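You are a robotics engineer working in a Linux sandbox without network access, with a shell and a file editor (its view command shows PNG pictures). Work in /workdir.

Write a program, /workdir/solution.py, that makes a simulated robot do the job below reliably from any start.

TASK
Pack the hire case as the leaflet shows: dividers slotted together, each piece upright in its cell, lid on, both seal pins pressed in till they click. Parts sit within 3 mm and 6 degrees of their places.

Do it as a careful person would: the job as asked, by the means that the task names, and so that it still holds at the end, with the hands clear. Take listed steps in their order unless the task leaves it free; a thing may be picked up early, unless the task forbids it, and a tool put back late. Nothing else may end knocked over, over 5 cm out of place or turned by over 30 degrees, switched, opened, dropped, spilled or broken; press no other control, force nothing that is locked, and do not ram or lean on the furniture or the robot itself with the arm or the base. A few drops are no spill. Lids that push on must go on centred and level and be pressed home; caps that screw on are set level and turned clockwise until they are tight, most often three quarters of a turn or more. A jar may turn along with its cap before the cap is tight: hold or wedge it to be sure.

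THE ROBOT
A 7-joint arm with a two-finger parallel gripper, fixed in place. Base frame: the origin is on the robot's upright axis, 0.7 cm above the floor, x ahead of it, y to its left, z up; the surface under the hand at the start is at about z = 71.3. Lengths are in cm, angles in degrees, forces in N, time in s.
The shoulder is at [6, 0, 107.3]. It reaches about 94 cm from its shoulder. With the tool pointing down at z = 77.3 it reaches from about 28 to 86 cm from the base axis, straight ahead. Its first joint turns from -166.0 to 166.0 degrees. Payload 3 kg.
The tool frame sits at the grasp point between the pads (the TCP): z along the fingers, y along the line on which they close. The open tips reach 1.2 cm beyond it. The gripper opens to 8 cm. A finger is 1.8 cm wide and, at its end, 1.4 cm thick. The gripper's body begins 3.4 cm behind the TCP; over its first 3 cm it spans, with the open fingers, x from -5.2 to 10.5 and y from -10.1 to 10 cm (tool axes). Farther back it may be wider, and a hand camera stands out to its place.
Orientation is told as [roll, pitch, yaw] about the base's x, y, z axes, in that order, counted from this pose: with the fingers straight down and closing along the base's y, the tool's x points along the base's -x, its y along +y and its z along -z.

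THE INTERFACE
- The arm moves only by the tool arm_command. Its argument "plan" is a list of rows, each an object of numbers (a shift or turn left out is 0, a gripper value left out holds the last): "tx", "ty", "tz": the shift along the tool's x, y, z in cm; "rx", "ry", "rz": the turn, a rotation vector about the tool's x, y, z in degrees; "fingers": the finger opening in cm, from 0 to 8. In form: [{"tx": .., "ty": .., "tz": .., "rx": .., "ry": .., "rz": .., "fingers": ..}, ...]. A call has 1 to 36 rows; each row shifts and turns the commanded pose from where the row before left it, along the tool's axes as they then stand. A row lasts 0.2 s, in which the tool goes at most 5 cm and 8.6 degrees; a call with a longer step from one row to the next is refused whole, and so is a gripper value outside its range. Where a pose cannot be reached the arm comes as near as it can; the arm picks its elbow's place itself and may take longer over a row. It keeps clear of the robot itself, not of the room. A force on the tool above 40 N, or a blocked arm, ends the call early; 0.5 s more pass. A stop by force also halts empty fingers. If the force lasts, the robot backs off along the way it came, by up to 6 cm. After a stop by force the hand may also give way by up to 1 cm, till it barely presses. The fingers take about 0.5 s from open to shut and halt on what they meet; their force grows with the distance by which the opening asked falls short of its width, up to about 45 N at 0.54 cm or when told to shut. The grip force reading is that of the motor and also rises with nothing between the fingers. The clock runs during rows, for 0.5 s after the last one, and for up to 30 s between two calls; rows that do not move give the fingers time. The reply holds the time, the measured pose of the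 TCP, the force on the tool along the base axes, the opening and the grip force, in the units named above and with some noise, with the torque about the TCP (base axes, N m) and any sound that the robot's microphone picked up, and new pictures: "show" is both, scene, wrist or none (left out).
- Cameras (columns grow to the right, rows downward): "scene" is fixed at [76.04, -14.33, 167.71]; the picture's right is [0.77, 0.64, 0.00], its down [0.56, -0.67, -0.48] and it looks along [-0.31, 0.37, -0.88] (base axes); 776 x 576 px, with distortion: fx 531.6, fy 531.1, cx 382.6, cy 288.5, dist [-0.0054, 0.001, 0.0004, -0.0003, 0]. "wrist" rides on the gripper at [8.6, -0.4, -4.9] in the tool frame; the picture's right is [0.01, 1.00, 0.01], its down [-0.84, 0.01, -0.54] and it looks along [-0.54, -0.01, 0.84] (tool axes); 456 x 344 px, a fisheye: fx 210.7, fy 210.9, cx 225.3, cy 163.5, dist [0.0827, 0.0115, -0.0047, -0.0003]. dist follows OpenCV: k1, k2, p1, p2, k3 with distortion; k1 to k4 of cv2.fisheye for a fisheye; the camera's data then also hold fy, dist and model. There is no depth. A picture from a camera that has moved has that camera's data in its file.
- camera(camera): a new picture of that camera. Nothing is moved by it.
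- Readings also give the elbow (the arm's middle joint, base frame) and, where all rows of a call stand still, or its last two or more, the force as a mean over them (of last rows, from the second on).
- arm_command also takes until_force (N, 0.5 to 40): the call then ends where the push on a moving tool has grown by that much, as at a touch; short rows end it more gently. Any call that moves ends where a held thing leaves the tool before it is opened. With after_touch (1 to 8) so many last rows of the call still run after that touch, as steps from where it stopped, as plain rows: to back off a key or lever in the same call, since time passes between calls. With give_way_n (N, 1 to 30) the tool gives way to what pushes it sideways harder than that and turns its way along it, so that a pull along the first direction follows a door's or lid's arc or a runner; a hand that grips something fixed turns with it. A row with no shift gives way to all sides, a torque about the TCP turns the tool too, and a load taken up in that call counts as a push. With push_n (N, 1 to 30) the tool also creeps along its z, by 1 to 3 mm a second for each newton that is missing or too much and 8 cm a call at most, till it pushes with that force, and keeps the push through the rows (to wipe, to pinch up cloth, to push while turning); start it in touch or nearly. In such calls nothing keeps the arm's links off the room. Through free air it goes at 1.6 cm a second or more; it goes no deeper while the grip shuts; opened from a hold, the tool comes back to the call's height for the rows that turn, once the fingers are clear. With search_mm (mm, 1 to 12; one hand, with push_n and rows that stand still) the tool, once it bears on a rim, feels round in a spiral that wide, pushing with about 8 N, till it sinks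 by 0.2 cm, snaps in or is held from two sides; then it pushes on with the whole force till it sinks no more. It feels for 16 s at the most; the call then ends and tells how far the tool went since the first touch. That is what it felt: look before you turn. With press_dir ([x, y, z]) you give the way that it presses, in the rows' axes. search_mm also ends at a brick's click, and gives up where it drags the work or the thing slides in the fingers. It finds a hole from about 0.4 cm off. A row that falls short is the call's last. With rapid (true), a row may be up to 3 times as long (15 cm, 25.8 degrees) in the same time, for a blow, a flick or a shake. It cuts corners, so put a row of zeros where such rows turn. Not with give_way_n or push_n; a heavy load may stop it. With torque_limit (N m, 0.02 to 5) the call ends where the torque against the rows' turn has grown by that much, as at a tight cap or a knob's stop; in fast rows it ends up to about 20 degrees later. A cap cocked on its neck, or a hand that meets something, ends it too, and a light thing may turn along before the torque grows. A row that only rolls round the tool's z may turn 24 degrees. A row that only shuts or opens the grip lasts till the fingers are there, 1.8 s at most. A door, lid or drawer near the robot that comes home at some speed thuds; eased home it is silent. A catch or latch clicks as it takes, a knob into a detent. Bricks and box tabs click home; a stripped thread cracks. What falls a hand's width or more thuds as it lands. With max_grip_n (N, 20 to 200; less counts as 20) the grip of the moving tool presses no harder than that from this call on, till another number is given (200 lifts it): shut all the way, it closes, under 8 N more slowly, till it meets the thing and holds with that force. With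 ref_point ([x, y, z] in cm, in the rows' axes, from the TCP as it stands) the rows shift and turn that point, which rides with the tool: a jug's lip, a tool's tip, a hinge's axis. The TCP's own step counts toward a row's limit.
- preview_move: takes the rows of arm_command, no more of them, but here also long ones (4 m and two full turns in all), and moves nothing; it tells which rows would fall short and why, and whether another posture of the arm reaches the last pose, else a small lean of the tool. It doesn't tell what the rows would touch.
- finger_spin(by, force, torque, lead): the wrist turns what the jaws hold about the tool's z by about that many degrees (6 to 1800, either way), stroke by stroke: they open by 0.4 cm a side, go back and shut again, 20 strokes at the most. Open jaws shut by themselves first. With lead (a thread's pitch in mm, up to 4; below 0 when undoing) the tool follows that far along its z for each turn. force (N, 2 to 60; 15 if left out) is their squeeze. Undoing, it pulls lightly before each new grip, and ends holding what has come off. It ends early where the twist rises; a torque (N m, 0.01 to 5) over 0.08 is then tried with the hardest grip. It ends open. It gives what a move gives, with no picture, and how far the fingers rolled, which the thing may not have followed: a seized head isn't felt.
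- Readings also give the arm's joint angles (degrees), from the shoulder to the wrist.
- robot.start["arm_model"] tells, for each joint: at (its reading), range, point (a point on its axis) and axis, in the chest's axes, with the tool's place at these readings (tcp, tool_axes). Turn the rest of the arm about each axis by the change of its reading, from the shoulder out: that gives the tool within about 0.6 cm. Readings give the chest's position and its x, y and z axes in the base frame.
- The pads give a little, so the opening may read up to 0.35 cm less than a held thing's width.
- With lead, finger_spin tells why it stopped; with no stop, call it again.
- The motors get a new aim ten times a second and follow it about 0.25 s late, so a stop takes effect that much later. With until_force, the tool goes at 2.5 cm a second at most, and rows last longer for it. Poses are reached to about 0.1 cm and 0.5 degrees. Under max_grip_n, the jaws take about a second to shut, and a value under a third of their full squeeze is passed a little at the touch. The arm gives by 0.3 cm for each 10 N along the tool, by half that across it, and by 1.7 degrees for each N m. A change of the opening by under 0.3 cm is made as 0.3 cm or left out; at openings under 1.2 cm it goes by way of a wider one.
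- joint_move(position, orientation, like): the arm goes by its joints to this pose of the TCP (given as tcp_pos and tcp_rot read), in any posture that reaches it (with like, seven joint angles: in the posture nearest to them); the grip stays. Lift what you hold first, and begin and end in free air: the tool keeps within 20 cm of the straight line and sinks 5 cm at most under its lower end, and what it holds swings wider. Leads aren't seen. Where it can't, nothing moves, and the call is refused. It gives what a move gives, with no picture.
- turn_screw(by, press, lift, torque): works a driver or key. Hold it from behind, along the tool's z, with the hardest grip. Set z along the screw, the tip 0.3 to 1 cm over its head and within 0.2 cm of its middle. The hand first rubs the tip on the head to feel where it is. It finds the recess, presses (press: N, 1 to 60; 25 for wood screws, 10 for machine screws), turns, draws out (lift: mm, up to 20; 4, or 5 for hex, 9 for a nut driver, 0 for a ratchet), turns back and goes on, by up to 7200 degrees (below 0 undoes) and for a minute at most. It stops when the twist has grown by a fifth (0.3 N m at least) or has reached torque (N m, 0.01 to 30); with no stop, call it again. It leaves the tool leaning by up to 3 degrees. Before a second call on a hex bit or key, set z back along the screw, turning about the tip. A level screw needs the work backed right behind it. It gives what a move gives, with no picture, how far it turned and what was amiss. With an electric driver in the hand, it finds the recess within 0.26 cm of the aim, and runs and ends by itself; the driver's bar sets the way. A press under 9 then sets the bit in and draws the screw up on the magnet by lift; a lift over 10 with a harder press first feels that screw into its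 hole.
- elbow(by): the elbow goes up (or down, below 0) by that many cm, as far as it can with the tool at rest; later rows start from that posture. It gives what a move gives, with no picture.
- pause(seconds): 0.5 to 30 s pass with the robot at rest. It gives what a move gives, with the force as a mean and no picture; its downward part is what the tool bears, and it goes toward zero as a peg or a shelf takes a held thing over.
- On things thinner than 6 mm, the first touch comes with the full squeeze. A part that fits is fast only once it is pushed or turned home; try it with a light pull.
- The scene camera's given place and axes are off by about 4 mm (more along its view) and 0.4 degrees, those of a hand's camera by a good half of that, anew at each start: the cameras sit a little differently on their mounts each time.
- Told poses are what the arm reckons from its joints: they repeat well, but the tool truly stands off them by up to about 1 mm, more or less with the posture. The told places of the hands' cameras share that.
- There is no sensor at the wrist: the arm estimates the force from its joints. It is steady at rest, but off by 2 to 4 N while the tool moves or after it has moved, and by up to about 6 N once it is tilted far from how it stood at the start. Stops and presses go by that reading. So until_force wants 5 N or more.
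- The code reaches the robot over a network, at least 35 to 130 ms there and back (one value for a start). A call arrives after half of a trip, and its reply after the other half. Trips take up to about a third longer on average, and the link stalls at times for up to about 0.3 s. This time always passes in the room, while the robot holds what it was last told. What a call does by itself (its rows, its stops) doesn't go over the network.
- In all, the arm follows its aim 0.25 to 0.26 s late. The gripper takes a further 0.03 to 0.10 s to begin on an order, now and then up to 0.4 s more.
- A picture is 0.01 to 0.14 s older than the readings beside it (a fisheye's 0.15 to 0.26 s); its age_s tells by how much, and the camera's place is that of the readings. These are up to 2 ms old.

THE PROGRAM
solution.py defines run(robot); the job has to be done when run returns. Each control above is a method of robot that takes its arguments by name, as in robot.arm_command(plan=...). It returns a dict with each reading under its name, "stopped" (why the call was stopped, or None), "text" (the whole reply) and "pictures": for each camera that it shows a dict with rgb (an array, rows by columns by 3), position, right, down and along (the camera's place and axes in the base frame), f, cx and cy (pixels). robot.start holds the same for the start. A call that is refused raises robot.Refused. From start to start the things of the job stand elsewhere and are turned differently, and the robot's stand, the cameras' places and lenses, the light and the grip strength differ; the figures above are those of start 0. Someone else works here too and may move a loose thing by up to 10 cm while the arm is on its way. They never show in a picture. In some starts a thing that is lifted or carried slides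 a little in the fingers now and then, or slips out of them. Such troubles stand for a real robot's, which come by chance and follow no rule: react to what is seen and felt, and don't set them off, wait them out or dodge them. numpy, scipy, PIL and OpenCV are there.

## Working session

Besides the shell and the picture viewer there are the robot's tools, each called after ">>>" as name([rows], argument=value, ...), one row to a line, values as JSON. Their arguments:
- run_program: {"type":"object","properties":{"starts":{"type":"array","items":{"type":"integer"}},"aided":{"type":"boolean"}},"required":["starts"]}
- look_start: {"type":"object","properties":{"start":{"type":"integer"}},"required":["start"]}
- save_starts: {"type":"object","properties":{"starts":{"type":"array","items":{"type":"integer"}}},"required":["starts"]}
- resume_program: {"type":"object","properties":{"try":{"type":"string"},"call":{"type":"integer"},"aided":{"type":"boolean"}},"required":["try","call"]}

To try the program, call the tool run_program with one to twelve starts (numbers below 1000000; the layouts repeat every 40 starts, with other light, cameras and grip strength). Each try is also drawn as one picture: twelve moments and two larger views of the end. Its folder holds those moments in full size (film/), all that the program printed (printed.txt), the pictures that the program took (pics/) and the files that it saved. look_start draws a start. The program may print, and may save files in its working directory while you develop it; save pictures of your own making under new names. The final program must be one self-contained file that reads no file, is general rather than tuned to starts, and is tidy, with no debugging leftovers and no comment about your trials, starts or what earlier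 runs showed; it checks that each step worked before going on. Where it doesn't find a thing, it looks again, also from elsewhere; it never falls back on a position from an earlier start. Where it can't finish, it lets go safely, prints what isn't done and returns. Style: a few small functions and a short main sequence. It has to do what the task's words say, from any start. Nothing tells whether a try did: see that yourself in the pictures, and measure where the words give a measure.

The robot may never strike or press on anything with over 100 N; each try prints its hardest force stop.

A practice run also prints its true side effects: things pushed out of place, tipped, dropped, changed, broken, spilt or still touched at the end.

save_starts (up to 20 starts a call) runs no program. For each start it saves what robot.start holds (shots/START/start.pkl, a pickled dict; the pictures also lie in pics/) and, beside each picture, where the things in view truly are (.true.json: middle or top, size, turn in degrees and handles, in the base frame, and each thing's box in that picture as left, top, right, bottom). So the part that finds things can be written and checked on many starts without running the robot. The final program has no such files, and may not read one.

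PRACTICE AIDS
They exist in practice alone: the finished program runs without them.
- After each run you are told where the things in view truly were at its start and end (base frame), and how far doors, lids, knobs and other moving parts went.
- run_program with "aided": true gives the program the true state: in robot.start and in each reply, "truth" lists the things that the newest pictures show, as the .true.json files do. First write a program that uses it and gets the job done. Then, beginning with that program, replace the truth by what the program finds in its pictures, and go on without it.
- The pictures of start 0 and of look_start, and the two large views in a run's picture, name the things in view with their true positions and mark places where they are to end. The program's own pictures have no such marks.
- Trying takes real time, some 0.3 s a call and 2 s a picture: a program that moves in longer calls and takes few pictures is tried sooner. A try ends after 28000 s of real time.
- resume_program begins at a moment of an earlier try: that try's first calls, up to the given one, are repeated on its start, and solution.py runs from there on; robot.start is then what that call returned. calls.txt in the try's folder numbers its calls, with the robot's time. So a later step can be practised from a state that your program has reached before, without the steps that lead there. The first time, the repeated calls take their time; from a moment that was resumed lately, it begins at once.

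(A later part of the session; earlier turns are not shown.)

```bash
cd /workdir && cat src/i_lid.py src/j_pins.py src/z_main.py; cat dev/harness.py dev/mk.sh dev/sub.py
```

```text
# ---------------------------------------------------------------- step 4: the lid

def lid_grasps(lid, scale):
    """Grasps of the handle by its sides or, less good, by its ends."""
    for yaw, pitch in product((0, 90, 180, 270), (3, 12, -12, 24, 36)):
        grip = Pose((scale * (LID[2] + 0.5) + TIP) * Z, hand(yaw, pitch))
        by_ends = yaw in (90, 270)
        yield Grasp(lid, grip, 2 * scale * HANDLE[0 if by_ends else 1], 2.4, abs(pitch) / 12 + 4 * by_ends)


def take_lid(bench):
    """Lifts the lid by its handle, first drawing its tab out from under the case's ledge."""
    arm, scale = bench.arm, bench.scale
    area = Pose(flat(bench.lid.p) + bench.mat.p[2] * Z)
    views = [bench.look_at(area([0, 0, 4]), distance, yaw) for distance, yaw in ((32, 70), (25, 0))]
    fit = find_lid(views, area, scale)
    print("lid", bench.case.local(fit.pose.p), round(wrap(fit.pose.yaw - bench.case.yaw, 180)), round(lean(fit.pose), 1), round(fit.support, 2))  #D
    if fit.support < 0.4:
        raise Trouble("the lid isn't to be seen")
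    bench.lid = fit.pose
    grasp = bench.choose(lid_grasps(fit.pose, scale), 0.3)
    views.append(bench.look_from(bench.above(grasp.pose, 15), fingers=8))
    fit = refine(views, fit.pose, lid_model(scale), (0.3, 0.3, 0.1, 0.5, 0.5, 1), (3, 2))
    if refine(views[-1:], fit.pose, lid_model(scale), (0.1, 0.1), (2,)).support < 0.4:
        raise Trouble("the lid has moved")
    bench.go(bench.above(grasp.pose, 11), fingers=grasp.opening)
    bench.take(replace(grasp, frame=fit.pose))
    for step in (0.8 * Z, 3 * unit(flat(fit.pose.p - bench.case.p)), 4 * Z):
        arm.feel(within_reach(arm.aim.shifted(step)), 10)
    bench.go(bench.above(arm.aim, 20))


def bring_lid(bench):
    bench.track_case([bench.look_at(bench.case([0, 0, 4]), 22, yaw) for yaw in (-80, 80)])
    take_lid(bench)
    places = [bench.at(0, 0, LEDGE[2], yaw) for yaw in (0, 180)]
    place = min(places, key=lambda place: abs(wrap(place.yaw - bench.load().yaw)) / 90 + strain(place @ bench.held.grip))
    bench.go((place @ bench.held.grip).shifted(7 * Z), lowest=20)
    if not bench.seat(place, 1.6, 0.7):
        raise Trouble("the lid doesn't go on")
    bench.release(2.4)


def lid_is_on(bench):
    place = bench.at(0, 0, LEDGE[2])
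    views = [bench.look_at(bench.case([0, 0, 6]), 22, yaw) for yaw in (90, 0)]
    fit = refine(views, place, lid_model(bench.scale), (0.3, 0.3, 0.3, 2, 2, 1), (5, 3, 2))
    print("  lid on", place.local(fit.pose.p), turn_vector(place.R.T @ fit.pose.R), round(fit.support, 2))  #D
    if fit.support > 0.55:
        bench.lid = fit.pose
    return fit.support > 0.55 and norm(fit.pose.p - place.p) < 0.5 and lean(fit.pose) < 1.8


def close_case(bench):
    persist(bench, bring_lid, lid_is_on)


# ---------------------------------------------------------------- step 5: the pins

TAB_TOP = LUG[2] + TAB_THICKNESS
PIN_SPOTS = ((-8, -17), (14, -17), (-30, -17), (-8, 10), (16, 8), (36, 6), (36, -17), (-30, 6))


def slant_grasp(pin, scale, slack=3.0):
    """The grasp of a lying pin with the hand leaning over its head, so that it can be stood on its tip."""
    return Grasp(pin, side_grip(0.6, 1.1, 0, 50), 2 * scale * HEAD_RADIUS, slack, 0, pin)


def moving_grasps(pin, scale):
    """Grasps of a lying pin from all sides, each centred on what comes between the pads."""
    points = pin(np.vstack(pin_solids(scale) + [ring(SHANK_RADIUS, z, 6) for z in np.arange(-2, 0, 0.3)]))
    head = pin([0, 0, 0.6])
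    for aside, pitch in product(range(0, 360, 15), range(-24, 45, 4)):
        yaw = heading(pin.R[:, 2]) + aside
        x, y, _ = Pose(head, turn(yaw * Z)).local(points).T
        low, high = np.percentile(y[np.abs(x) < FINGER_WIDTH / 2 + 0.2], [0, 100])
        pose = Pose(head + (low + high) / 2 * towards(yaw + 90) + min(0.5 + abs(pitch) / 150, 0.7) * Z, hand(yaw, pitch))
        cost = 2 + abs(wrap(aside, 90)) / 20 + abs(wrap(aside, 180)) / 60 + abs(pitch) / 20
        for slack, rise in ((1.6, 0), (0.8, 0), (1.6, 0.45)):
            yield Grasp(pin, pin.inverse() @ pose.shifted(rise * Z), high - low, slack, cost + 4 * rise, pin)


def tipping_grasps(pin, scale):
    """Grasps of a pin that stands on its head. Their frame lies flat once the pin is sure to fall on its side."""
    tilted = Pose(0.45 * X, turn(-20 * Y))
    holds = [(side_grip(0.3, -0.1, 0, -45), HEAD_RADIUS, 2), (side_grip(0.2, -2.3, 180, 76), SHANK_RADIUS, 3)]
    for yaw, (grip, radius, cost) in product(range(0, 360, 15), holds):
        yield Grasp(pin.nudged([0, 0, 0, 0, 0, yaw]) @ tilted.inverse(), tilted @ grip, 2 * scale * radius, 1.6, cost, pin)


def pin_grasps(bench, pin):
    if lean(pin) > 150:
        return list(tipping_grasps(pin, bench.scale))
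    lies_flat = abs(lean(pin) - 90) < 2 and not -1.2 < past_mat(pin.p, bench.mat, bench.scale) < 4.5
    return [slant_grasp(pin, bench.scale, slack) for slack in (3.0, 1.6) if lies_flat] + list(moving_grasps(pin, bench.scale))


def examine_pin(bench, head):
    """The pose of the pin whose head is near the point, from two close views, or None."""
    views = [bench.look_at(head, 18, yaw, 14) for yaw in (-20, 100)]
    spots = red_spots(views, head + grid(*[np.arange(-4, 4, 0.2)] * 2))
    if not len(spots):
        return None
    fit = fit_pin(views, min(spots, key=lambda spot: norm(spot - head)), bench.mat, bench.scale)
    print("pin", bench.case.local(fit.pose.p), round(wrap(heading(fit.pose.R[:, 2]) - bench.case.yaw)), round(lean(fit.pose)), round(fit.support, 2))  #D
    return fit.pose if fit.support > 0.58 else None


def survey_pins(bench, count):
    """Looks over the table, first where pins were last, until it has found that many loose ones."""
    places, bench.pins = [bench.case.local(pin.p)[:2] for pin in bench.pins] + list(PIN_SPOTS), []
    for x, y in places:
        area = bench.at(x, y)
        spots = red_spots([bench.look_at(area.p, 27)], area(grid(*[np.arange(-17, 17, 0.25)] * 2, 1.0)))
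        for head in spots[outside(*bench.case.local(spots).T[:2], bench.scale * LUG) > 0.5][:4]:
            if all(norm(head - pin.p) > 2.5 for pin in bench.pins) and (pin := examine_pin(bench, head)):
                bench.pins.append(pin)
            if len(bench.pins) == count:
                return


def pick_pin(bench, grasp):
    """Closes on a pin after a look whether it is still there."""
    pin = grasp.thing
    view = bench.look_from(bench.above(grasp.pose, 9.5), fingers=grasp.opening)
    fit = refine([view], pin, pin_model(bench.scale), (0.3, 0.3) if lean(pin) > 150 else (0, 0.3, 0.3, 5), (5, 3, 2))
    print("  grasp", grasp.grip.p, polar(grasp.pose).round(), round(grasp.width, 1), grasp.slack, round(grasp.cost, 1), "relook", pin.local(fit.pose.p), round(fit.support, 2))  #D
    if fit.support < 0.4:
        raise Trouble("the pin has moved")
    bench.take(replace(grasp, frame=fit.pose @ pin.inverse() @ grasp.frame))
    bench.pins = [other for other in bench.pins if other is not pin]
    bench.draw_in(SHANK_LENGTH)


def secure_pins(bench):
    """Moves the pins that a jolt may roll off the mat's edge, and those that the packed case would shut off."""
    level = lying(bench.scale * Z, 0)
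    for pin in list(bench.pins):
        if abs(past_mat(pin([0, 0, 0.5]), bench.mat, bench.scale)) < 0.7 or bench.case.local(pin.p)[1] > RIM[1]:
            survey_store(bench)
            with suppress(Trouble):
                pick_pin(bench, bench.choose(moving_grasps(pin, bench.scale), 0.6, -0.5))
                bench.pins.append(bench.put_aside([slant_grasp(level, bench.scale), replace(bench.held, frame=level)]))
            bench.let_go()


def take_pin(bench, count):
    """Gets one of that many pins into the slanting hand, first laying it elsewhere where there is no room for that."""
    for _ in range(5):
        survey_pins(bench, count)
        if not bench.pins:
            raise Trouble("no loose pin is to be seen")
        grasp = bench.choose([grasp for pin in bench.pins for grasp in pin_grasps(bench, pin)], 0.6, -0.5)
        pick_pin(bench, grasp)
        if grasp.cost == 0:
            return bench.lift()
        laid = bench.put_aside([slant_grasp(lying(bench.scale * Z, 0), bench.scale)])
        bench.pins, count = [laid], 1
    raise Trouble("the pin doesn't stay where it is laid")


def bring_pin(bench, side):
    """Stands a pin in the hole of a tab, with the hand leaning away from the case."""
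    take_pin(bench, 2 if side < 0 else 1)
    seats = [(bench.at(side * HOLE_X, 0, TAB_TOP + 1, 90 - 90 * side + by), abs(by) / 30) for by in range(-60, 61, 15)]
    put = bench.choose([replace(bench.held, frame=seat, slack=0, cost=cost) for seat, cost in seats], 0.3)
    bench.go(put.pose.shifted(8 * Z))
    if not bench.seat(put.frame.shifted(-bench.scale * Z), SHANK_LENGTH + 0.3, 1.45):
        raise Trouble("the pin doesn't go into its hole")
    bench.release(2)


def pin_is_in(bench, side):
    """Looks whether a pin stands in the tab, and presses it home."""
    seat = bench.at(side * HOLE_X, 0, TAB_TOP, 90 - 90 * side)
    view = bench.look_along(seat.nudged([0, 0, 0, 0, 0, 180 - 20 * side]), 16, 25)
    fit = best_fit([view], [seat.shifted(z * Z) for z in (0, 0.7, 1.4)], head_model(bench.scale), (0.2, 0.2, 0.4), (5, 3, 2))
    print("  seen", seat.local(fit.pose.p), round(fit.support, 2))  #D
    if fit.support < 0.5:
        return False
    left, sound = bench.press(seat.shifted(bench.scale * HEAD_HEIGHT * Z), max(seat.local(fit.pose.p)[2], 0.8), 30)
    if "snap" not in sound and "click" not in sound and left > 0.15:
        raise Trouble("the pin doesn't click home")
    return left > -0.6


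def seal_case(bench):
    for side in (-1, 1):
        persist(bench, bring_pin, pin_is_in, side)


# ---------------------------------------------------------------- the job

def persist(bench, bring, is_in, *place, tries=10):
    """Brings a part to its place until it is seen to be there. After trouble, it looks at everything afresh."""
    trouble = None
    for _ in range(tries):
        try:
            if trouble:
                bench.let_go()
            else:
                bring(bench, *place)
            if is_in(bench, *place):
                return bench.tried.clear()
            trouble = None
        except Trouble as error:
            print("TROUBLE", error)  #D
            trouble = bench.last_trouble = error
        bench.cups = []
    raise Trouble(bench.last_trouble)


def withdraw(bench):
    """Leaves the hand empty and clear of the work."""
    for _ in range(3):
        with suppress(Trouble):
            bench.let_go()
            return bench.go(bench.above(bench.arm.aim, 25))


def run(robot):
    bench = Bench(robot)
    steps = {"finding the parts": study_table, "dividers": pack_dividers, "pieces": pack_cups,
             "lid": close_case, "seal pins": seal_case}
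    try:
        for name, step in list(steps.items()):
            step(bench)
            del steps[name]
        print("The case is packed and sealed.")
    except Trouble as trouble:
        print(f"Stopped because {trouble}. Not done: {', '.join(steps)}.")
    if bench.mat:
        bench.let_go(); bench.case and bench.look_at(bench.case([0, 0, 4]), 30)  #D
        withdraw(bench)


# ---- dev harness
import pickle as _pk, traceback as _tb, sys as _sys, time as _time, builtins as _b
_LOG = []; _OUT = []; LIMIT = globals().get("LIMIT", 1500)
def print(*a):
    with np.printoptions(precision=2, suppress=True, linewidth=220):
        _OUT.append('[%d] ' % len(_LOG) + ' '.join(str(x) for x in a))
def _slim(o):
    o = dict(o); o['pictures'] = {k: {a: b for a, b in p.items() if a != 'rgb'} for k, p in (o.get('pictures') or {}).items()}
    return o
class _Spy:
    def __init__(s, r):
        s._r = r; s.start = r.start; s.Refused = r.Refused; _LOG.append(('start', {}, _slim(r.start), ''))
    def __getattr__(s, name):
        def call(**kw):
            if len(_LOG) > LIMIT: raise RuntimeError("call limit")
            o = getattr(s._r, name)(**kw)
            st = [f.name for f in _tb.extract_stack()]; st = st[st.index('run') + 2:-1]
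            _LOG.append((name, kw, _slim(o), '/'.join(st)))
            return o
        return call
_run = run
def run(robot):
    t0 = _time.process_time()
    try:
        _run(_Spy(robot))
    except Exception:
        _OUT.append(_tb.format_exc()); _b.print(_OUT[-1][-500:])
    finally:
        _OUT.append('cpu %.0f calls %d pics %d' % (_time.process_time() - t0, len(_LOG), sum(len(l[2]['pictures']) for l in _LOG)))
        _pk.dump(_LOG, open('log.pkl', 'wb')); open('out.txt', 'w').write('\n'.join(_OUT) + '\n'); _b.print(_OUT[-1])
#!/bin/bash
# mk.sh [extra files] : builds sol.py and solution.py
cd /workdir; cat src/*.py > sol.py; cat sol.py "$@" > solution.py; python3 -m py_compile solution.py
def sub(p,a,b,n=1):
    p='/workdir/src/'+p if '/' not in p else p
    s=open(p).read(); assert a in s,(p,a); open(p,'w').write(s.replace(a,b,n))
def cut(p,a,b,new):
    """replaces from a up to (not including) b; b None = the end"""
    p='/workdir/src/'+p; s=open(p).read(); i=s.index(a); j=len(s) if b is None else s.index(b,i+1); open(p,'w').write(s[:i]+new+s[j:])
```

```bash
cd /workdir && cat dev/t.py dev/td.py dev/gl.py dev/fake.py dev/res.py dev/sum.py; echo ------; cat /tmp/g2.py; ls runs | tail -30
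```

```text
import sys; sys.path.insert(0,'/workdir'); sys.path.insert(0,'/workdir/dev')
import pickle, glob, time, json
from sol import *
import sol
from vis0 import tile
np.set_printoptions(precision=3,suppress=True,linewidth=200)
def tool_of(o): return Pose(np.array(o['tcp_pos'],float),Rotation.from_euler('xyz',o['tcp_rot'],degrees=True).as_matrix()@DOWN)
def wv(o,mount): return View(o['pictures']['wrist'],mount,tool_of(o),o['width'])
def draw(view,ptsets,crop=None,size=450,cols=((0,255,255),(255,0,255),(0,0,255),(255,255,0)),text=None,gain=1.):
    im=np.clip(view.data['rgb'][...,::-1]*float(gain),0,255).astype(np.uint8); qs=[view.project(np.reshape(p,(-1,3))) for p in ptsets]
    if crop is None: k=size/im.shape[1]; o=np.zeros(2); sh=(size,int(im.shape[0]*k))
    else:
        q=view.project(np.reshape(crop,(-1,3))) if crop is not True else np.vstack(qs)
        q=np.clip(q,0,[im.shape[1],im.shape[0]])
        lo,hi=q.min(0)-8,q.max(0)+8; w=(hi-lo).max(); o=(lo+hi)/2-w/2; k=size/w; sh=(size,size)
    out=cv2.warpAffine(im,np.array([[k,0,-k*o[0]],[0,k,-k*o[1]]]),sh,flags=cv2.INTER_CUBIC if k>=1 else cv2.INTER_LINEAR)
    for i,q in enumerate(qs):
        for x,y in (q-o)*k:
            if -9<x<3000 and -9<y<3000: cv2.circle(out,(int(round(x)),int(round(y))),1 if k>1.4 else 0,cols[i%len(cols)],-1)
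    if text is not None: cv2.putText(out,str(text),(4,18),0,.6,(0,255,255),2)
    return out
def ray(view,px):
    r=least_squares(lambda d:view.project(view.camera(np.r_[d,1.]))-px,[0,0.]).x
    return view.camera.p,unit(view.camera.R@np.r_[r,1.])
def hit(view,px,z):
    c,d=ray(view,np.array(px,float)); return c+d*(z-c[2])/d[2]
def start0():
    L=pickle.load(open('/workdir/runs/004_start0/log.pkl','rb'))[1:]+pickle.load(open('/workdir/runs/005_start0/log.pkl','rb'))[1:15]
    m=np.array([-0.069,-0.048,-0.259,-0.032,0.177,-0.19])
    h0,h1=np.array([34.16,42.076,71.92]),np.array([54.065,22.,71.92])
    return [wv(o,m) for o in L],Pose((h0+h1)/2,turn(heading(h1-h0)*Z))
def fitdims(vs,pose,d,fn,free=(0,1,2,5),spans=(5,3,2,2,2)):
    """fn(d)-> list of ('sil'|'line', points, contrast, n)"""
    d=np.array(d,float); free=list(free)
    for span in spans:
        M=[]
        for v in vs:
            for k,(kind,S,con,n) in enumerate(fn(d)):
                idx=np.arange(len(S))
                if kind=='sil': idx=cv2.convexHull(np.float32(v.project(pose(S))),None,True,False)[:,0]; idx=np.r_[idx,idx[0]]
                Wt=np.eye(len(S))[idx]
                way=np.r_[0,np.cumsum(norm(np.diff(S[idx],axis=0)))]; at=(np.arange(n)[:,None]+[.5,.52])*way[-1]/n
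                W=np.stack([np.interp(at,way,c) for c in Wt.T],-1); E=W@S
                ok=v.shows(v.project(pose(E[:,0])))
                q,nn,st=find_edges(v,pose(E),con,span); ok&=st>.04
                M.append((v,k,W[ok,0],q[ok],nn[ok]))
        def ap(x):
            st=np.zeros(6); st[free]=x[:len(free)]; return pose.nudged(st),d+x[len(free):]
        def res(x):
            P,dd=ap(x); S=fn(dd)
            return np.concatenate([((v.project(P(W@S[k][1]))-q)*n).sum(1) for v,k,W,q,n in M]+[x*.3])
        r=least_squares(res,np.zeros(len(free)+len(d)),loss='cauchy',f_scale=.2*span); pose,d=ap(r.x)
    return pose,d,np.median(abs(r.fun)),[[pose(W@fn(d)[k][1]) for v2,k,W,q,n in M if v2 is v] for v in vs]
import os
class Run:
        s.path=path=glob.glob('/workdir/runs/'+path)[0]; s.L=pickle.load(open(path+'/log.pkl','rb')); s.mount=np.zeros(6); s.k=int(path.split('start')[-1].split('_')[0])
        s.files={}
        for cam in ('wrist','scene'):
            fs=sorted(glob.glob(path+'/pics/*_%s.png'%cam),key=lambda f:int(f.split('/')[-1].split('_')[0]))
            idx=[i for i,l in enumerate(s.L) if cam in l[2]['pictures']]
            s.files[cam]=dict(zip(idx,fs[len(fs)-len(idx):]))
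        s.idx=list(s.files['wrist']); s.cache={}
        s.truth=s.L[0][2].get('truth')
        if os.path.exists(path+'/cal.pkl'):
            p,R,s.scale,m=pickle.load(open(path+'/cal.pkl','rb')); s.case=Pose(p,R); s.mount[:]=m
    def view(s,i,cam='wrist'):
        if (i,cam) not in s.cache:
            o=s.L[i][2]; o['pictures'][cam]['rgb']=cv2.imread(s.files[cam][i])[...,::-1].copy()
            s.cache[i,cam]=wv(o,s.mount) if cam=='wrist' else View(o['pictures'][cam])
        return s.cache[i,cam]
    @property
    def V(s): return [s.view(i) for i in s.idx]
    def things(s):
        T=[]
        for l in s.L:
            for t in l[2].get('truth') or []:
                if not any(u['name']==t['name'] and norm(np.subtract(u['centre'],t['centre']))<1 for u in T): T.append(t)
        return T
def ortho(views,frame,ur,vr,z,ppc=8):
    P=frame(grid(np.arange(*ur,1/ppc),np.arange(vr[1],vr[0],-1/ppc),z)); best=np.zeros(P.shape[:2]); out=np.zeros(P.shape,np.uint8)
    for v in views:
        q=v.project(P); w=v.shows(q)*(unit(v.camera.p-P)[...,2]); m=w>best; best[m]=w[m]; out[m]=sample(v.data['rgb'],q)[m][:,::-1]
    return out
def moves(r,th=.25):
    """prints changes of true things over the calls"""
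    last={}
    for i,l in enumerate(r.L):
        o=l[2]
        if o.get('heard'): print(i,'heard',o['heard'],l[3][-40:])
        if o.get('stopped') and 'as much as' not in o['stopped']: print(i,'STOP',o['stopped'],l[3][-60:])
def calls(r,a,b):
    for i in range(a,min(b+1,len(r.L))):
        n,kw,o,st=r.L[i]
        if 'tcp_pos' in o: print(i,n[:4],len(kw.get('plan',[])),'/'.join(st.split('/')[-4:-1]),'t',o['clock'],r.case.local(np.array(o['tcp_pos'])).round(2),'F',o['ft_force'],'w',o['width'],(o['stopped'] or '')[:50],o.get('heard') or '','P' if o['pictures'] else '')
def fk(r,angles):
    m=r.L[0][2]['arm_model']; ch=np.array(r.L[0][2]['chest position']); T=Pose(np.zeros(3)); pts=[];axs=[]
    for p,a,at,q in zip(m['point'],m['axis'],m['at'],angles):
        p=np.array(p); R=turn(np.array(a)*(q-at)); pts.append(T(p)+ch); axs.append(T.R@a); T=T@Pose(p-R@p,R)
    return np.array(pts+[T(m['tcp'])+ch]),np.array(axs)
def mark(r,word):
    import re
    m=re.search(r'\[(\d+)\] '+word,open(r.path+'/out.txt').read()); return int(m.group(1)) if m else None
def runs(g): return [Run(p[len('/workdir/runs/'):]) for p in sorted(glob.glob('/workdir/runs/'+g),key=lambda p:(p.split('/')[-1][:3],int(p.split('start')[-1].split('_')[0])))]
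exec(open('/workdir/dev/t.py').read())
import re
def surveys(r):
    out=[]
    for i in r.idx:
        if 'survey_store' in r.L[i][3]:
            if out and i-out[-1][-1]<=3 and all('survey_store' in r.L[j][3] for j in range(out[-1][-1],i)) and len(out[-1])<7: out[-1].append(i)
            else: out.append([i])
    return [o for o in out if len(o) in (4,7)]
def mat_of(r):
    m=re.search(r'mat \[(.*?)\]',open(r.path+'/out.txt').read()); return r.case@Pose(np.array(m.group(1).split(),float))
def tr(r,i,name='divider',ulim=-15):
    T=[t for t in (r.L[i][2].get('truth') or []) if name in t['name'] and r.case.local(np.array(t['centre']))[0]<ulim]
    print(i,[(t['name'][:5],r.case.local(np.array(t['centre'])).round(2).tolist(),t.get('tilt')) for t in T])
def inhand(r,ids,name='divider'):
    for i in ids:
        o=r.L[i][2]
        if 'tcp_pos' not in o: continue
        T=[t for t in o.get('truth') or [] if name in t['name']]
        if T:
            t=min(T,key=lambda t:norm(np.subtract(t['centre'],o['tcp_pos']))); c=np.array(t['centre'])
            print(i,t['name'][:5],r.case.local(c).round(2),'yaw',round(wrap(t['yaw']-r.case.yaw,180),1),'tilt',t['tilt'],'tool',tool_of(o).local(c).round(2),np.round(np.subtract(t.get('foot_top_z',[0,0]),r.case.p[2]),1))
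exec(open('/workdir/dev/td.py').read())
from multiprocessing import Pool
cv2.setNumThreads(1)
def first_survey(r):
    sv=[j for j in r.idx if 'survey_cups' in r.L[j][3] and 'examine' not in r.L[j][3]]
    sv=[j for j in sv if j<sv[0]+10]
    return sv if len(sv)>=6 else None
def load(p):
    r=Run(p[14:]); sv=first_survey(r); s=r.scale
    try: r.mat=mat_of(r)
    except Exception: r.mat=r.case.nudged([-2.45*s,-4.32*s,0,0,0,0])
    if os.path.exists(r.path+'/cal2.pkl'): r.mat=Pose(*pickle.load(open(r.path+'/cal2.pkl','rb'))[:2])
    r.sv=[r.view(j) for j in sv]; T={}
    for j in sv:
        for t in r.L[j][2].get('truth') or []:
            if 'glass' in t['name'] or 'pot' in t['name']:
                if all(norm(np.subtract(k,t['centre']))>1 for k in T): T[tuple(t['centre'])]=t
    r.T=list(T.values()); return r
def paths(g='0*'):
    P={}
    for p in sorted(glob.glob('/workdir/runs/'+g)):
        if os.path.exists(p+'/cal.pkl') and os.path.exists(p+'/log.pkl'):
            r=Run(p[14:])
            if r.truth and first_survey(r): P[r.k]=p
    return list(P.values())
exec(open('/workdir/dev/td.py').read())
class _R: pass
def fake_bench(r,n=0):
    rb=_R(); rb.start=r.L[0][2]; b=Bench(rb); b.scale=r.scale; b.case=r.case; txt=open(r.path+'/out.txt').read()
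    b.mat=mat_of(r)
    if os.path.exists(r.path+'/cal2.pkl'):
        a=pickle.load(open(r.path+'/cal2.pkl','rb')); b.mat=Pose(*a[:2]); b.leaflet=Pose(*a[2:])
    m=re.search(r'store \[(.*?)\]',txt); b.lid=r.case@Pose(np.array(m.group(1).split(),float))
    C=eval(re.findall(r'\] cups (.*)',txt)[n])
    b.cups=[Cup([k for k in KINDS if k.name[:2]==c[0]][0],Pose(b.ground(r.case([c[1],c[2],0])))) for c in C]
    b.arm.can_follow=lambda p:True; b.lift=b.let_go=lambda:None
    return b
# usage: res.py RUN ndividers_done ncups_done [lid_done]
exec(open('/workdir/dev/td.py').read())
r=Run(sys.argv[1]); nd,nc=int(sys.argv[2]),int(sys.argv[3]); mat=mat_of(r); leaf='None'
P=lambda q:'Pose(np.array(%r), np.array(%r))'%(q.p.tolist(),q.R.tolist())
if os.path.exists(r.path+'/cal2.pkl'):
    a=pickle.load(open(r.path+'/cal2.pkl','rb')); mat=Pose(*a[:2]); leaf=P(Pose(*a[2:]))
open('/workdir/dev/_res.py','w').write(f'''
def study_table(bench):
    bench.case, bench.mat, bench.leaflet, bench.scale = {P(r.case)}, {P(mat)}, {leaf}, {float(r.scale)}
    bench.arm.mount[:] = {r.mount.tolist()}; bench.packed = set(_done)
    print("case mat", bench.case.local(bench.mat.p))
    _pk.dump((bench.case.p, bench.case.R, bench.scale, bench.arm.mount), open("cal.pkl", "wb"))
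DIVIDER_PLACES = DIVIDER_PLACES[{nd}:]; _done, CUP_PLACES = CUP_PLACES[:{nc}], CUP_PLACES[{nc}:]
''')
import sys,glob,re
for f in sorted(glob.glob('/workdir/runs/%s/out.txt'%sys.argv[1]),key=lambda f:(f.split('/')[-2][:3],int(re.search(r'start(\d+)',f).group(1)))):
    L=open(f).read().splitlines(); print('==',f.split('/')[-2],L[-1])
    n=0
    for l in L[:-1]:
        if re.search('TROUBLE|caught|track|unwound|Stopped|Error|pressed.*None',l):
            n+=1
            if n<12: print('  ',l[:150])
------
src=open('/tmp/g1.py').read(); exec(src[:src.index('def job')])
def grain2(view,sig,k,hp,sub):
    c=view.colour@LIGHT
    if hp: c=c-cv2.GaussianBlur(c,(0,0),hp)
    dx,dy=cv2.Scharr(c,-1,1,0),cv2.Scharr(c,-1,0,1)
    J=np.dstack([dx*dx-dy*dy,2*dx*dy,dx*dx+dy*dy])
    if sig: J=cv2.GaussianBlur(J,(0,0),sig)
    g=J[...,:2]/(J[...,2:]+k*np.median(J[...,2][view.clear>0]))
    if sub: g=g-sub*cv2.GaussianBlur(g,(0,0),4)
    return g
VAR=[(1,2,0,0,1),(.6,2,0,0,1),(.6,1,0,0,1),(.6,2,2,0,1),(.6,2,0,1,1),(.6,2,0,0,3),(1,1,0,0,3),(1,1,2,0,3),(1,1,2,0,6),(1,.5,1.2,0,3)]
def job(p):
    r=load(p); s=r.scale; V=r.sv; G=[grain(v,1.0,2) for v in V]; n=30
    GG=[[grain2(v,*q[:4]) for q in VAR] for v in V]; IM=[cv2.GaussianBlur(v.colour@SHOT.colour,(0,0),.9)/SHOT.contrast for v in V]
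    spots=r.case(grid(np.arange(-40 if len(V)>6 else -24,54,.4),np.arange(-29,26,.4),0)); sh=spots.shape[:2]; pts=spots.reshape(-1,3)
    S=scores(V,G,*resting(pts,r.mat,s),s,12); m=(S[:,0]+.5*S[:,1]).reshape(sh)
    pk=np.flatnonzero((m==ndimage.maximum_filter(m,7))); pk=pk[np.argsort(-m.ravel()[pk])][:60]; out=[]
    for i in pk:
        mid=pts[i]+3*Z; tt=min(r.T,key=lambda t:norm(flat(t['centre']-mid))); d=norm(flat(tt['centre']-mid))
        lab='T' if d<1.3 and 'shot' in tt['name'] else 'N' if d<3.8 else 'F'
        if lab=='N' or outside(*r.case.local(mid)[:2],s*RIM)<1 or (lab=='F' and kind_by_colour(nearest_views(V,mid,1)[0],Pose(pts[i])) is not SHOT): continue
        q=pts[i]+grid(*[np.arange(-.39,.41,.13)]*2).reshape(-1,3); P,R=resting(q,r.mat,s)
        tot=np.zeros((len(P),len(VAR)+1,3)); w=np.full(len(P),.3)
        for v,gs,im in zip(V,GG,IM):
            eye=v.camera.p-P
            if not (norm(flat(eye[24]))<min(1.1*eye[24,2],27) and v.shows(v.project(P[24]+3*Z))): continue
            E,outl,lev=wall_edges(np.einsum('ni,nij->nj',eye,R),SHOT,s,n)
            px,nn=edge_pixels(v,E@R.transpose(0,2,1)[:,None]+P[:,None,None]); trust=25/norm(eye)[:,None]; shown=v.shows(px)*trust**2
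            d2=np.stack([nn[...,0]**2-nn[...,1]**2,2*nn[...,0]*nn[...,1]],-1); A=[]
            for g,q in zip(gs,VAR):
                gv=sample(g,px); a=np.sum(gv*d2,-1)
                if q[4]>1: mag=norm(gv)+1e-6; a=mag*(np.exp(q[4]*(a/mag-1))-{3:.243,6:.167}[q[4]])
                A.append(a)
            ac=2.2*trust[...,None]*nn; A.append(np.tanh(sample(im,px+ac)-sample(im,px-ac)))
            top=np.zeros(lev.shape,bool); top[:,n:2*n]=True
            tot+=np.array([[np.average(a*shown,1,wt) for wt in (outl|lev,outl|top,outl)] for a in A]).transpose(2,0,1); w+=shown.mean(1)
        out.append((lab,tuple(tt['centre']),np.float32(tot/w[:,None,None]),r.case.local(mid)[:2]))
    return p[14:],out
if __name__=='__main__':
    R=Pool(2).map(job,paths()); pickle.dump(R,open('/tmp/g2.pkl','wb'))
032_start62
032_start63
032_start67
032_start77
033_start49
033_start55
033_start56
033_start57
033_start58
033_start60
033_start65
033_start66
033_start68
033_start69
033_start77
033_start94
034_start57
035_start57
036_start50
036_start52
036_start59
036_start66
036_start70
036_start71
036_start72
036_start73
036_start74
036_start75
036_start76
036_start78
```

```bash
cd /workdir && cat /tmp/g1.py; cat dev/ev_find.py; cp /tmp/g1.py /tmp/g2.py dev/; df -h /workdir | tail -1
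```

```text
exec(open('/workdir/dev/gl.py').read())
def grain(view,sig,k):
    c=view.colour@LIGHT
    dx,dy=cv2.Scharr(c,-1,1,0),cv2.Scharr(c,-1,0,1)
    J=cv2.GaussianBlur(np.dstack([dx*dx-dy*dy,2*dx*dy,dx*dx+dy*dy]),(0,0),sig)
    return J[...,:2]/(J[...,2:]+k*np.median(J[...,2][view.clear>0]))
def resting(pts,mat,s):
    """foot points and rotation matrices"""
    d=past_mat(pts,mat,s); e=1e-2
    out=unit(np.stack([past_mat(pts+e*X,mat,s)-d,past_mat(pts+e*Y,mat,s)-d,0*d],-1))
    R=1.9*s; tilt=np.where((d>0)&(d<R),np.arcsin(np.clip(.6/(np.abs(d)+R),0,1)),0)
    z=mat.p[2]+np.where(d>0,-.6+R*np.sin(tilt),0)
    return flat(pts)+z[:,None]*Z,Rotation.from_rotvec(np.cross(Z,out)*tilt[:,None]).as_matrix()
def scores(V,G,P,R,s,n=18):
    tot=np.zeros((len(P),4)); w=np.full(len(P),.3)
    for v,g in zip(V,G):
        eye=v.camera.p-P
        near=(norm(flat(eye))<np.minimum(1.1*eye[...,2],27))&v.shows(v.project(P+3*Z))
        if not near.any(): continue
        E,outl,lev=wall_edges(np.einsum('ni,nij->nj',eye[near],R[near]),SHOT,s,n)
        px,nn=edge_pixels(v,E@R[near].transpose(0,2,1)[:,None]+P[near][:,None,None])
        trust=25/norm(eye[near])[:,None]; shown=v.shows(px)*trust**2
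        a=np.sum(sample(g,px)*np.stack([nn[...,0]**2-nn[...,1]**2,2*nn[...,0]*nn[...,1]],-1),-1)
        im=cv2.GaussianBlur(v.colour@SHOT.colour,(0,0),.9)/SHOT.contrast; ac=2.2*trust[...,None]*nn
        st=np.tanh(sample(im,px+ac)-sample(im,px-ac))
        top=np.zeros(lev.shape,bool); top[:,n:2*n]=True
        tot[near]+=np.stack([np.average(a*shown,1,outl|lev),np.average(st*shown,1,outl|lev),np.average(a*shown,1,outl|top),np.average(st*shown,1,outl)],-1); w[near]+=shown.mean(1)
    return tot/w[:,None]
def job(p):
    r=load(p); s=r.scale; V=r.sv; G=[grain(v,1.0,2) for v in V]; t=time.time()
    spots=r.case(grid(np.arange(-40 if len(V)>6 else -24,54,.4),np.arange(-29,26,.4),0)); sh=spots.shape[:2]; pts=spots.reshape(-1,3)
    S=scores(V,G,*resting(pts,r.mat,s),s,12); m=(S[:,0]+S[:,1]).reshape(sh)
    pk=np.flatnonzero((m==ndimage.maximum_filter(m,7))); pk=pk[np.argsort(-m.ravel()[pk])][:60]; out=[]
    for i in pk:
        q=pts[i]+grid(*[np.arange(-.4,.41,.1)]*2).reshape(-1,3); P,R=resting(q,r.mat,s); s2=scores(V,G,P,R,s,24); j=np.argmax(s2[:,0]+.5*s2[:,1])
        mid=P[j]+3*s*R[j][:,2]; tt=min(r.T,key=lambda t:norm(flat(t['centre']-mid))); d=norm(flat(tt['centre']-mid))
        if outside(*r.case.local(mid)[:2],s*RIM)<1: continue
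        out.append(('T' if d<.8 and 'shot' in tt['name'] else 'N' if d<3.8 else 'F',d,s2[j],r.case.local(mid)[:2],tt['tilt'],kind_by_colour(nearest_views(V,mid,1)[0],Pose(P[j])).name))
    return p[14:],out,sum('shot' in t['name'] for t in r.T),time.time()-t
if __name__=='__main__':
    P=paths(); print(len(P)); R=Pool(2).map(job,P); pickle.dump(R,open('/tmp/g1.pkl','wb'))
    for n,o,k,t in R:
        T=[x for x in o if x[0]=='T']; F=[x for x in o if x[0]=='F' and x[5]=='shot glass']
        print(n,k,len(T),'Tmin',np.min([x[2] for x in T],0).round(2),'Fmax',np.max([x[2] for x in F],0).round(2),'d %.2f'%max(x[1] for x in T),'%.1fs'%t)
exec(open('/workdir/dev/td.py').read())
from multiprocessing import Pool
cv2.setNumThreads(1)
def first_survey(r):
    sv=[j for j in r.idx if 'survey_cups' in r.L[j][3] and 'examine' not in r.L[j][3]]
    sv=[j for j in sv if j<sv[0]+9]
    return sv if len(sv)>=6 else None
def job(p):
    r=Run(p[14:]); sv=first_survey(r); s=r.scale; mat=r.case.nudged([-2.45*s,-4.32*s,0,0,0,0])
    V=[r.view(j) for j in sv]; T={}
    for j in sv:
        for t in r.L[j][2].get('truth') or []:
            if 'glass' in t['name'] or 'pot' in t['name']:
                if all(norm(np.subtract(k,t['centre']))>1 for k in T): T[tuple(t['centre'])]=t
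    spots = r.case(grid(np.arange(-40 if len(sv)>6 else -24, 54, 0.45), np.arange(-29, 26, 0.45), -0.2)); out=[]
    C=find_cups(V,spots,mat,s); left=list(T.values())
    for c in C:
        mid=c.pose([0,0,3]); t=min(T.values(),key=lambda t:norm(flat(t['centre']-mid))); d=norm(flat(t['centre']-mid))
        if d<.7 and t['name']==c.kind.name:
            left.remove(t)
            if c.support<=.4 or lean(c.pose)>45: out.append(('weak',round(lean(c.pose)),c.kind.name[:2],round(float(c.support),2)))
        elif c.support>.33 and not (c.kind is POT and c.support>.5): out.append(('FALSE',c.kind.name[:2],round(float(c.support),2),r.case.local(mid)[:2].round().tolist(),round(float(d),1)))
    out+=[('MISS',t['name'][:2],r.case.local(np.array(t['centre']))[:2].round().tolist(),t['tilt']) for t in left]
    return p[14:],out
if __name__=='__main__':
    P={}
    for p in sorted(glob.glob('/workdir/runs/'+(sys.argv[1] if sys.argv[1:] else '0*'))):
        if os.path.exists(p+'/cal.pkl') and os.path.exists(p+'/log.pkl'):
            r=Run(p[14:])
            if r.truth and first_survey(r): P[r.k]=p
    print(len(P))
    for n,o in Pool(2).map(job,list(P.values())):
        if o: print(n,o)
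/dev/vda        252G  7.0G   75G   9% /
```

```bash
cd /workdir && tail -45 runs/036_start50/out.txt | cut -c1-200
```

```text
[626]   seen [0. 0. 0.] 0.0
[630] pin [ 25.74 -15.76   1.03] 60 90 0.95
[632]   grasp [0.61 0.   0.6 ] [  8.  55.  74.  11.   3. -16.] 2.1 1.6 2.8 relook [ 0.   -0.01 -0.  ] 0.98
[637]   aside [ 29.88 -15.9    1.03] [  5.  58.  74.  14.   4. -16.]
[642]   down [ 0.01 -0.05  0.05] [0.11 0.1  0.  ] 2.02
[648] pin [ 29.84 -15.83   1.03] 60 90 0.96
[650]   grasp [0.6 0.  1.1] [  5.  58.  74.  14. -12.  49.] 2.1 3.0 0 relook [ 0.   -0.03 -0.02] 0.99
[659]   down [0.06 0.   2.43] [-0.15 -0.1  -0.26] 2.02
[663]   down [ 0.02 -0.03  2.44] [-0.08  0.1  -0.22] 2.02
[667]   down [-0.    0.    2.43] [-0.15  0.1  -0.16] 2.02
[671]   down [ 0.07 -0.04  2.42] [-0.08  0.1  -0.22] 2.02
[675]   down [ 0.1  -0.07  2.44] [-0.15  0.1  -0.16] 2.02
[676] TROUBLE the pin doesn't go into its hole
[680]   down [-0.02  0.04 -0.03] [0.23 0.2  0.13] 2.02
[684]   seen [-0.01 -0.09  1.31] 0.02
[688] pin [ 29.81 -15.88   1.03] 61 90 0.97
[690]   grasp [0.53 0.   0.6 ] [ 5. 58. 74. 14. -1.  4.] 2.1 1.6 2.2 relook [ 0.   -0.02  0.05] 1.0
[695]   aside [ 34.03 -12.2    1.03] [ 5. 63. 74. 44. -3.  3.]
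[700]   down [-0.01 -0.    0.03] [-0.07 -0.1  -0.2 ] 2.02
[706] pin [ 34.04 -12.26   1.03] 90 90 1.0
[708]   grasp [0.6 0.  1.1] [  5.  64.  74.  43. -34.  36.] 2.1 3.0 0 relook [ 0.   -0.05 -0.02] 1.0
[717]   down [0.1  0.07 2.41] [ 0.08  0.   -0.05] 2.02
[721]   down [ 0.11 -0.    2.44] [ 0.08  0.   -0.05] 2.02
[725]   down [0.06 0.04 2.42] [ 0.08  0.   -0.15] 2.02
[729]   down [0.1  0.07 2.44] [ 0.08  0.   -0.05] 2.02
[733]   down [0.1  0.06 2.43] [ 0.08  0.   -0.05] 2.02
[734] TROUBLE the pin doesn't go into its hole
[738]   down [-0.02  0.03  0.11] [-0.17  0.2   0.19] 2.02
[742]   seen [0. 0. 0.] 0.0
[750] pin [ 34.03 -12.18   1.03] 89 90 0.97
[752]   grasp [0.61 0.   0.6 ] [  5.  63.  74.  43.  11. -12.] 2.1 1.6 2.8 relook [ 0.   -0.04  0.02] 1.0
[757]   aside [ 25.77 -12.16   1.03] [ 10.  58.  74.   8.   2. -16.]
[762]   down [-0.02  0.01  0.01] [-0.11 -0.   -0.1 ] 2.02
[768] pin [ 25.81 -12.18   1.03] 60 90 0.89
[770]   grasp [0.6 0.  1.1] [10. 58. 74.  8. -7. 49.] 2.1 3.0 0 relook [ 0.   -0.08 -0.03] 0.94
[779]   down [0.06 0.04 2.38] [ 0.23  0.1  -0.28] 2.02
[783]   down [0.04 0.05 2.39] [ 0.31  0.1  -0.34] 2.02
[787]   down [-0.01  0.08  2.4 ] [ 0.31  0.1  -0.34] 2.02
[791]   down [0.03 0.01 2.39] [ 0.31  0.1  -0.34] 2.02
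[795]   down [0.11 0.04 2.37] [ 0.23  0.1  -0.28] 2.02
[796] TROUBLE the pin doesn't go into its hole
[800]   down [-0.02 -0.03  0.06] [-0.1   0.1  -0.13] 2.02
[804]   seen [0. 0. 0.] 0.0
[804] Stopped because the pin doesn't go into its hole. Not done: seal pins.
cpu 73 calls 808 pics 221
```

```bash
cd /workdir && grep -n "lid\|track\|pressed\|TROUBLE" runs/036_start50/out.txt | cut -c1-200; awk -F'[][]' '$2>455 && $2<570' runs/036_start50/out.txt | cut -c1-200; ls runs/036_start50 runs/036_start50/film
```

```text
17:[96]   track [0.13 0.05 0.  ] 0.05 0.85
34:[212]   track [ 0.07 -0.14  0.  ] -0.31 0.87
78:[410]   track [-0.1  -0.01  0.  ] 0.13 0.57
83:[427]   track [ 0.1  -0.11  0.  ] -0.06 0.81
87:[442] lid [-31.13   3.89  -0.12] -1 1.8 0.77
89:[460]   lid on [ 0.01 -0.01 -0.05] [-1.01 -0.27  0.13] 0.73
99:[502]   pressed [-0.04  0.01 -0.03] snap
112:[555] TROUBLE the pin doesn't go into its hole
126:[618] TROUBLE the pin doesn't go into its hole
140:[676] TROUBLE the pin doesn't go into its hole
154:[734] TROUBLE the pin doesn't go into its hole
168:[796] TROUBLE the pin doesn't go into its hole
[456]   down [ 0.   -0.01 -0.14] [ 0.    0.09 -0.18] 1.4
[460]   lid on [ 0.01 -0.01 -0.05] [-1.01 -0.27  0.13] 0.73
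[463] pin [ -7.33 -20.8    1.13] 175 92 0.82
[465] pin [ 10.05 -18.7    1.03] 121 90 0.98
[467]   grasp [0.5 0.  0.6] [22. 44. 74. 58.  0. -0.] 2.1 1.6 2.0 relook [ 0.   -0.03  0.03] 1.0
[472]   aside [ 34.01 -15.92   1.03] [ 2. 61. 74. 46. -0.  0.]
[477]   down [-0.03  0.09  0.04] [ 0.11 -0.3   0.2 ] 2.02
[483] pin [ 34.18 -15.89   1.03] 90 90 0.95
[485]   grasp [0.6 0.  1.1] [  3.  61.  74.  47. -36.  34.] 2.1 3.0 0 relook [ 0.   -0.02 -0.04] 0.94
[495]   down [ 0.49 -0.17  0.52] [-0.08 -0.3  -0.02] 2.04
[498]   seen [ 0.48 -0.22  0.59] 1.0
[502]   pressed [-0.04  0.01 -0.03] snap
[506] pin [ -7.34 -20.8    1.02] 176 90 0.92
[508]   grasp [ 0.51 -0.   -0.38] [44. 36. 74.  1.  0. -0.] 4.0 1.6 3.5 relook [-0.    0.08  0.05] 1.0
[512]   drawn in [-2.07  0.84  0.6 ]
[516]   aside [ 34.01 -15.92   1.03] [ 2. 60. 74. 17. -0.  0.]
[521]   down [ 0.01 -0.01 -0.02] [ 0.22  0.12 -0.15] 3.9
[527] pin [ 34.14 -15.68   1.03] 150 90 0.99
[529]   grasp [0.6 0.  1.1] [  3.  60.  74. 106. -48. -14.] 2.1 3.0 0 relook [ 0.   -0.04 -0.06] 0.96
[538]   down [0.09 0.01 2.33] [-0.15  0.2   0.24] 2.04
[542]   down [0.08 0.04 2.32] [-0.15  0.2   0.24] 2.04
[546]   down [0.15 0.03 2.35] [-0.    0.4   0.32] 2.04
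[550]   down [0.1  0.03 2.34] [ 0.08 -0.1   0.25] 2.04
[554]   down [ 0.04 -0.05  2.34] [ 0.08 -0.1   0.35] 2.04
[555] TROUBLE the pin doesn't go into its hole
[559]   down [-0.02 -0.08 -0.  ] [ 0.3  -0.1   0.13] 2.04
[563]   seen [0. 0. 0.] 0.0
runs/036_start50:
cal.pkl
cal2.pkl
calls.txt
film
film.png
log.pkl
out.txt
pics
printed.txt
solution.py

runs/036_start50/film:
00_0s.png
01_53s.png
02_113s.png
03_199s.png
04_317s.png
05_490s.png
06_681s.png
07_888s.png
08_1094s.png
09_1351s.png
10_1665s.png
11_1973s.png
```

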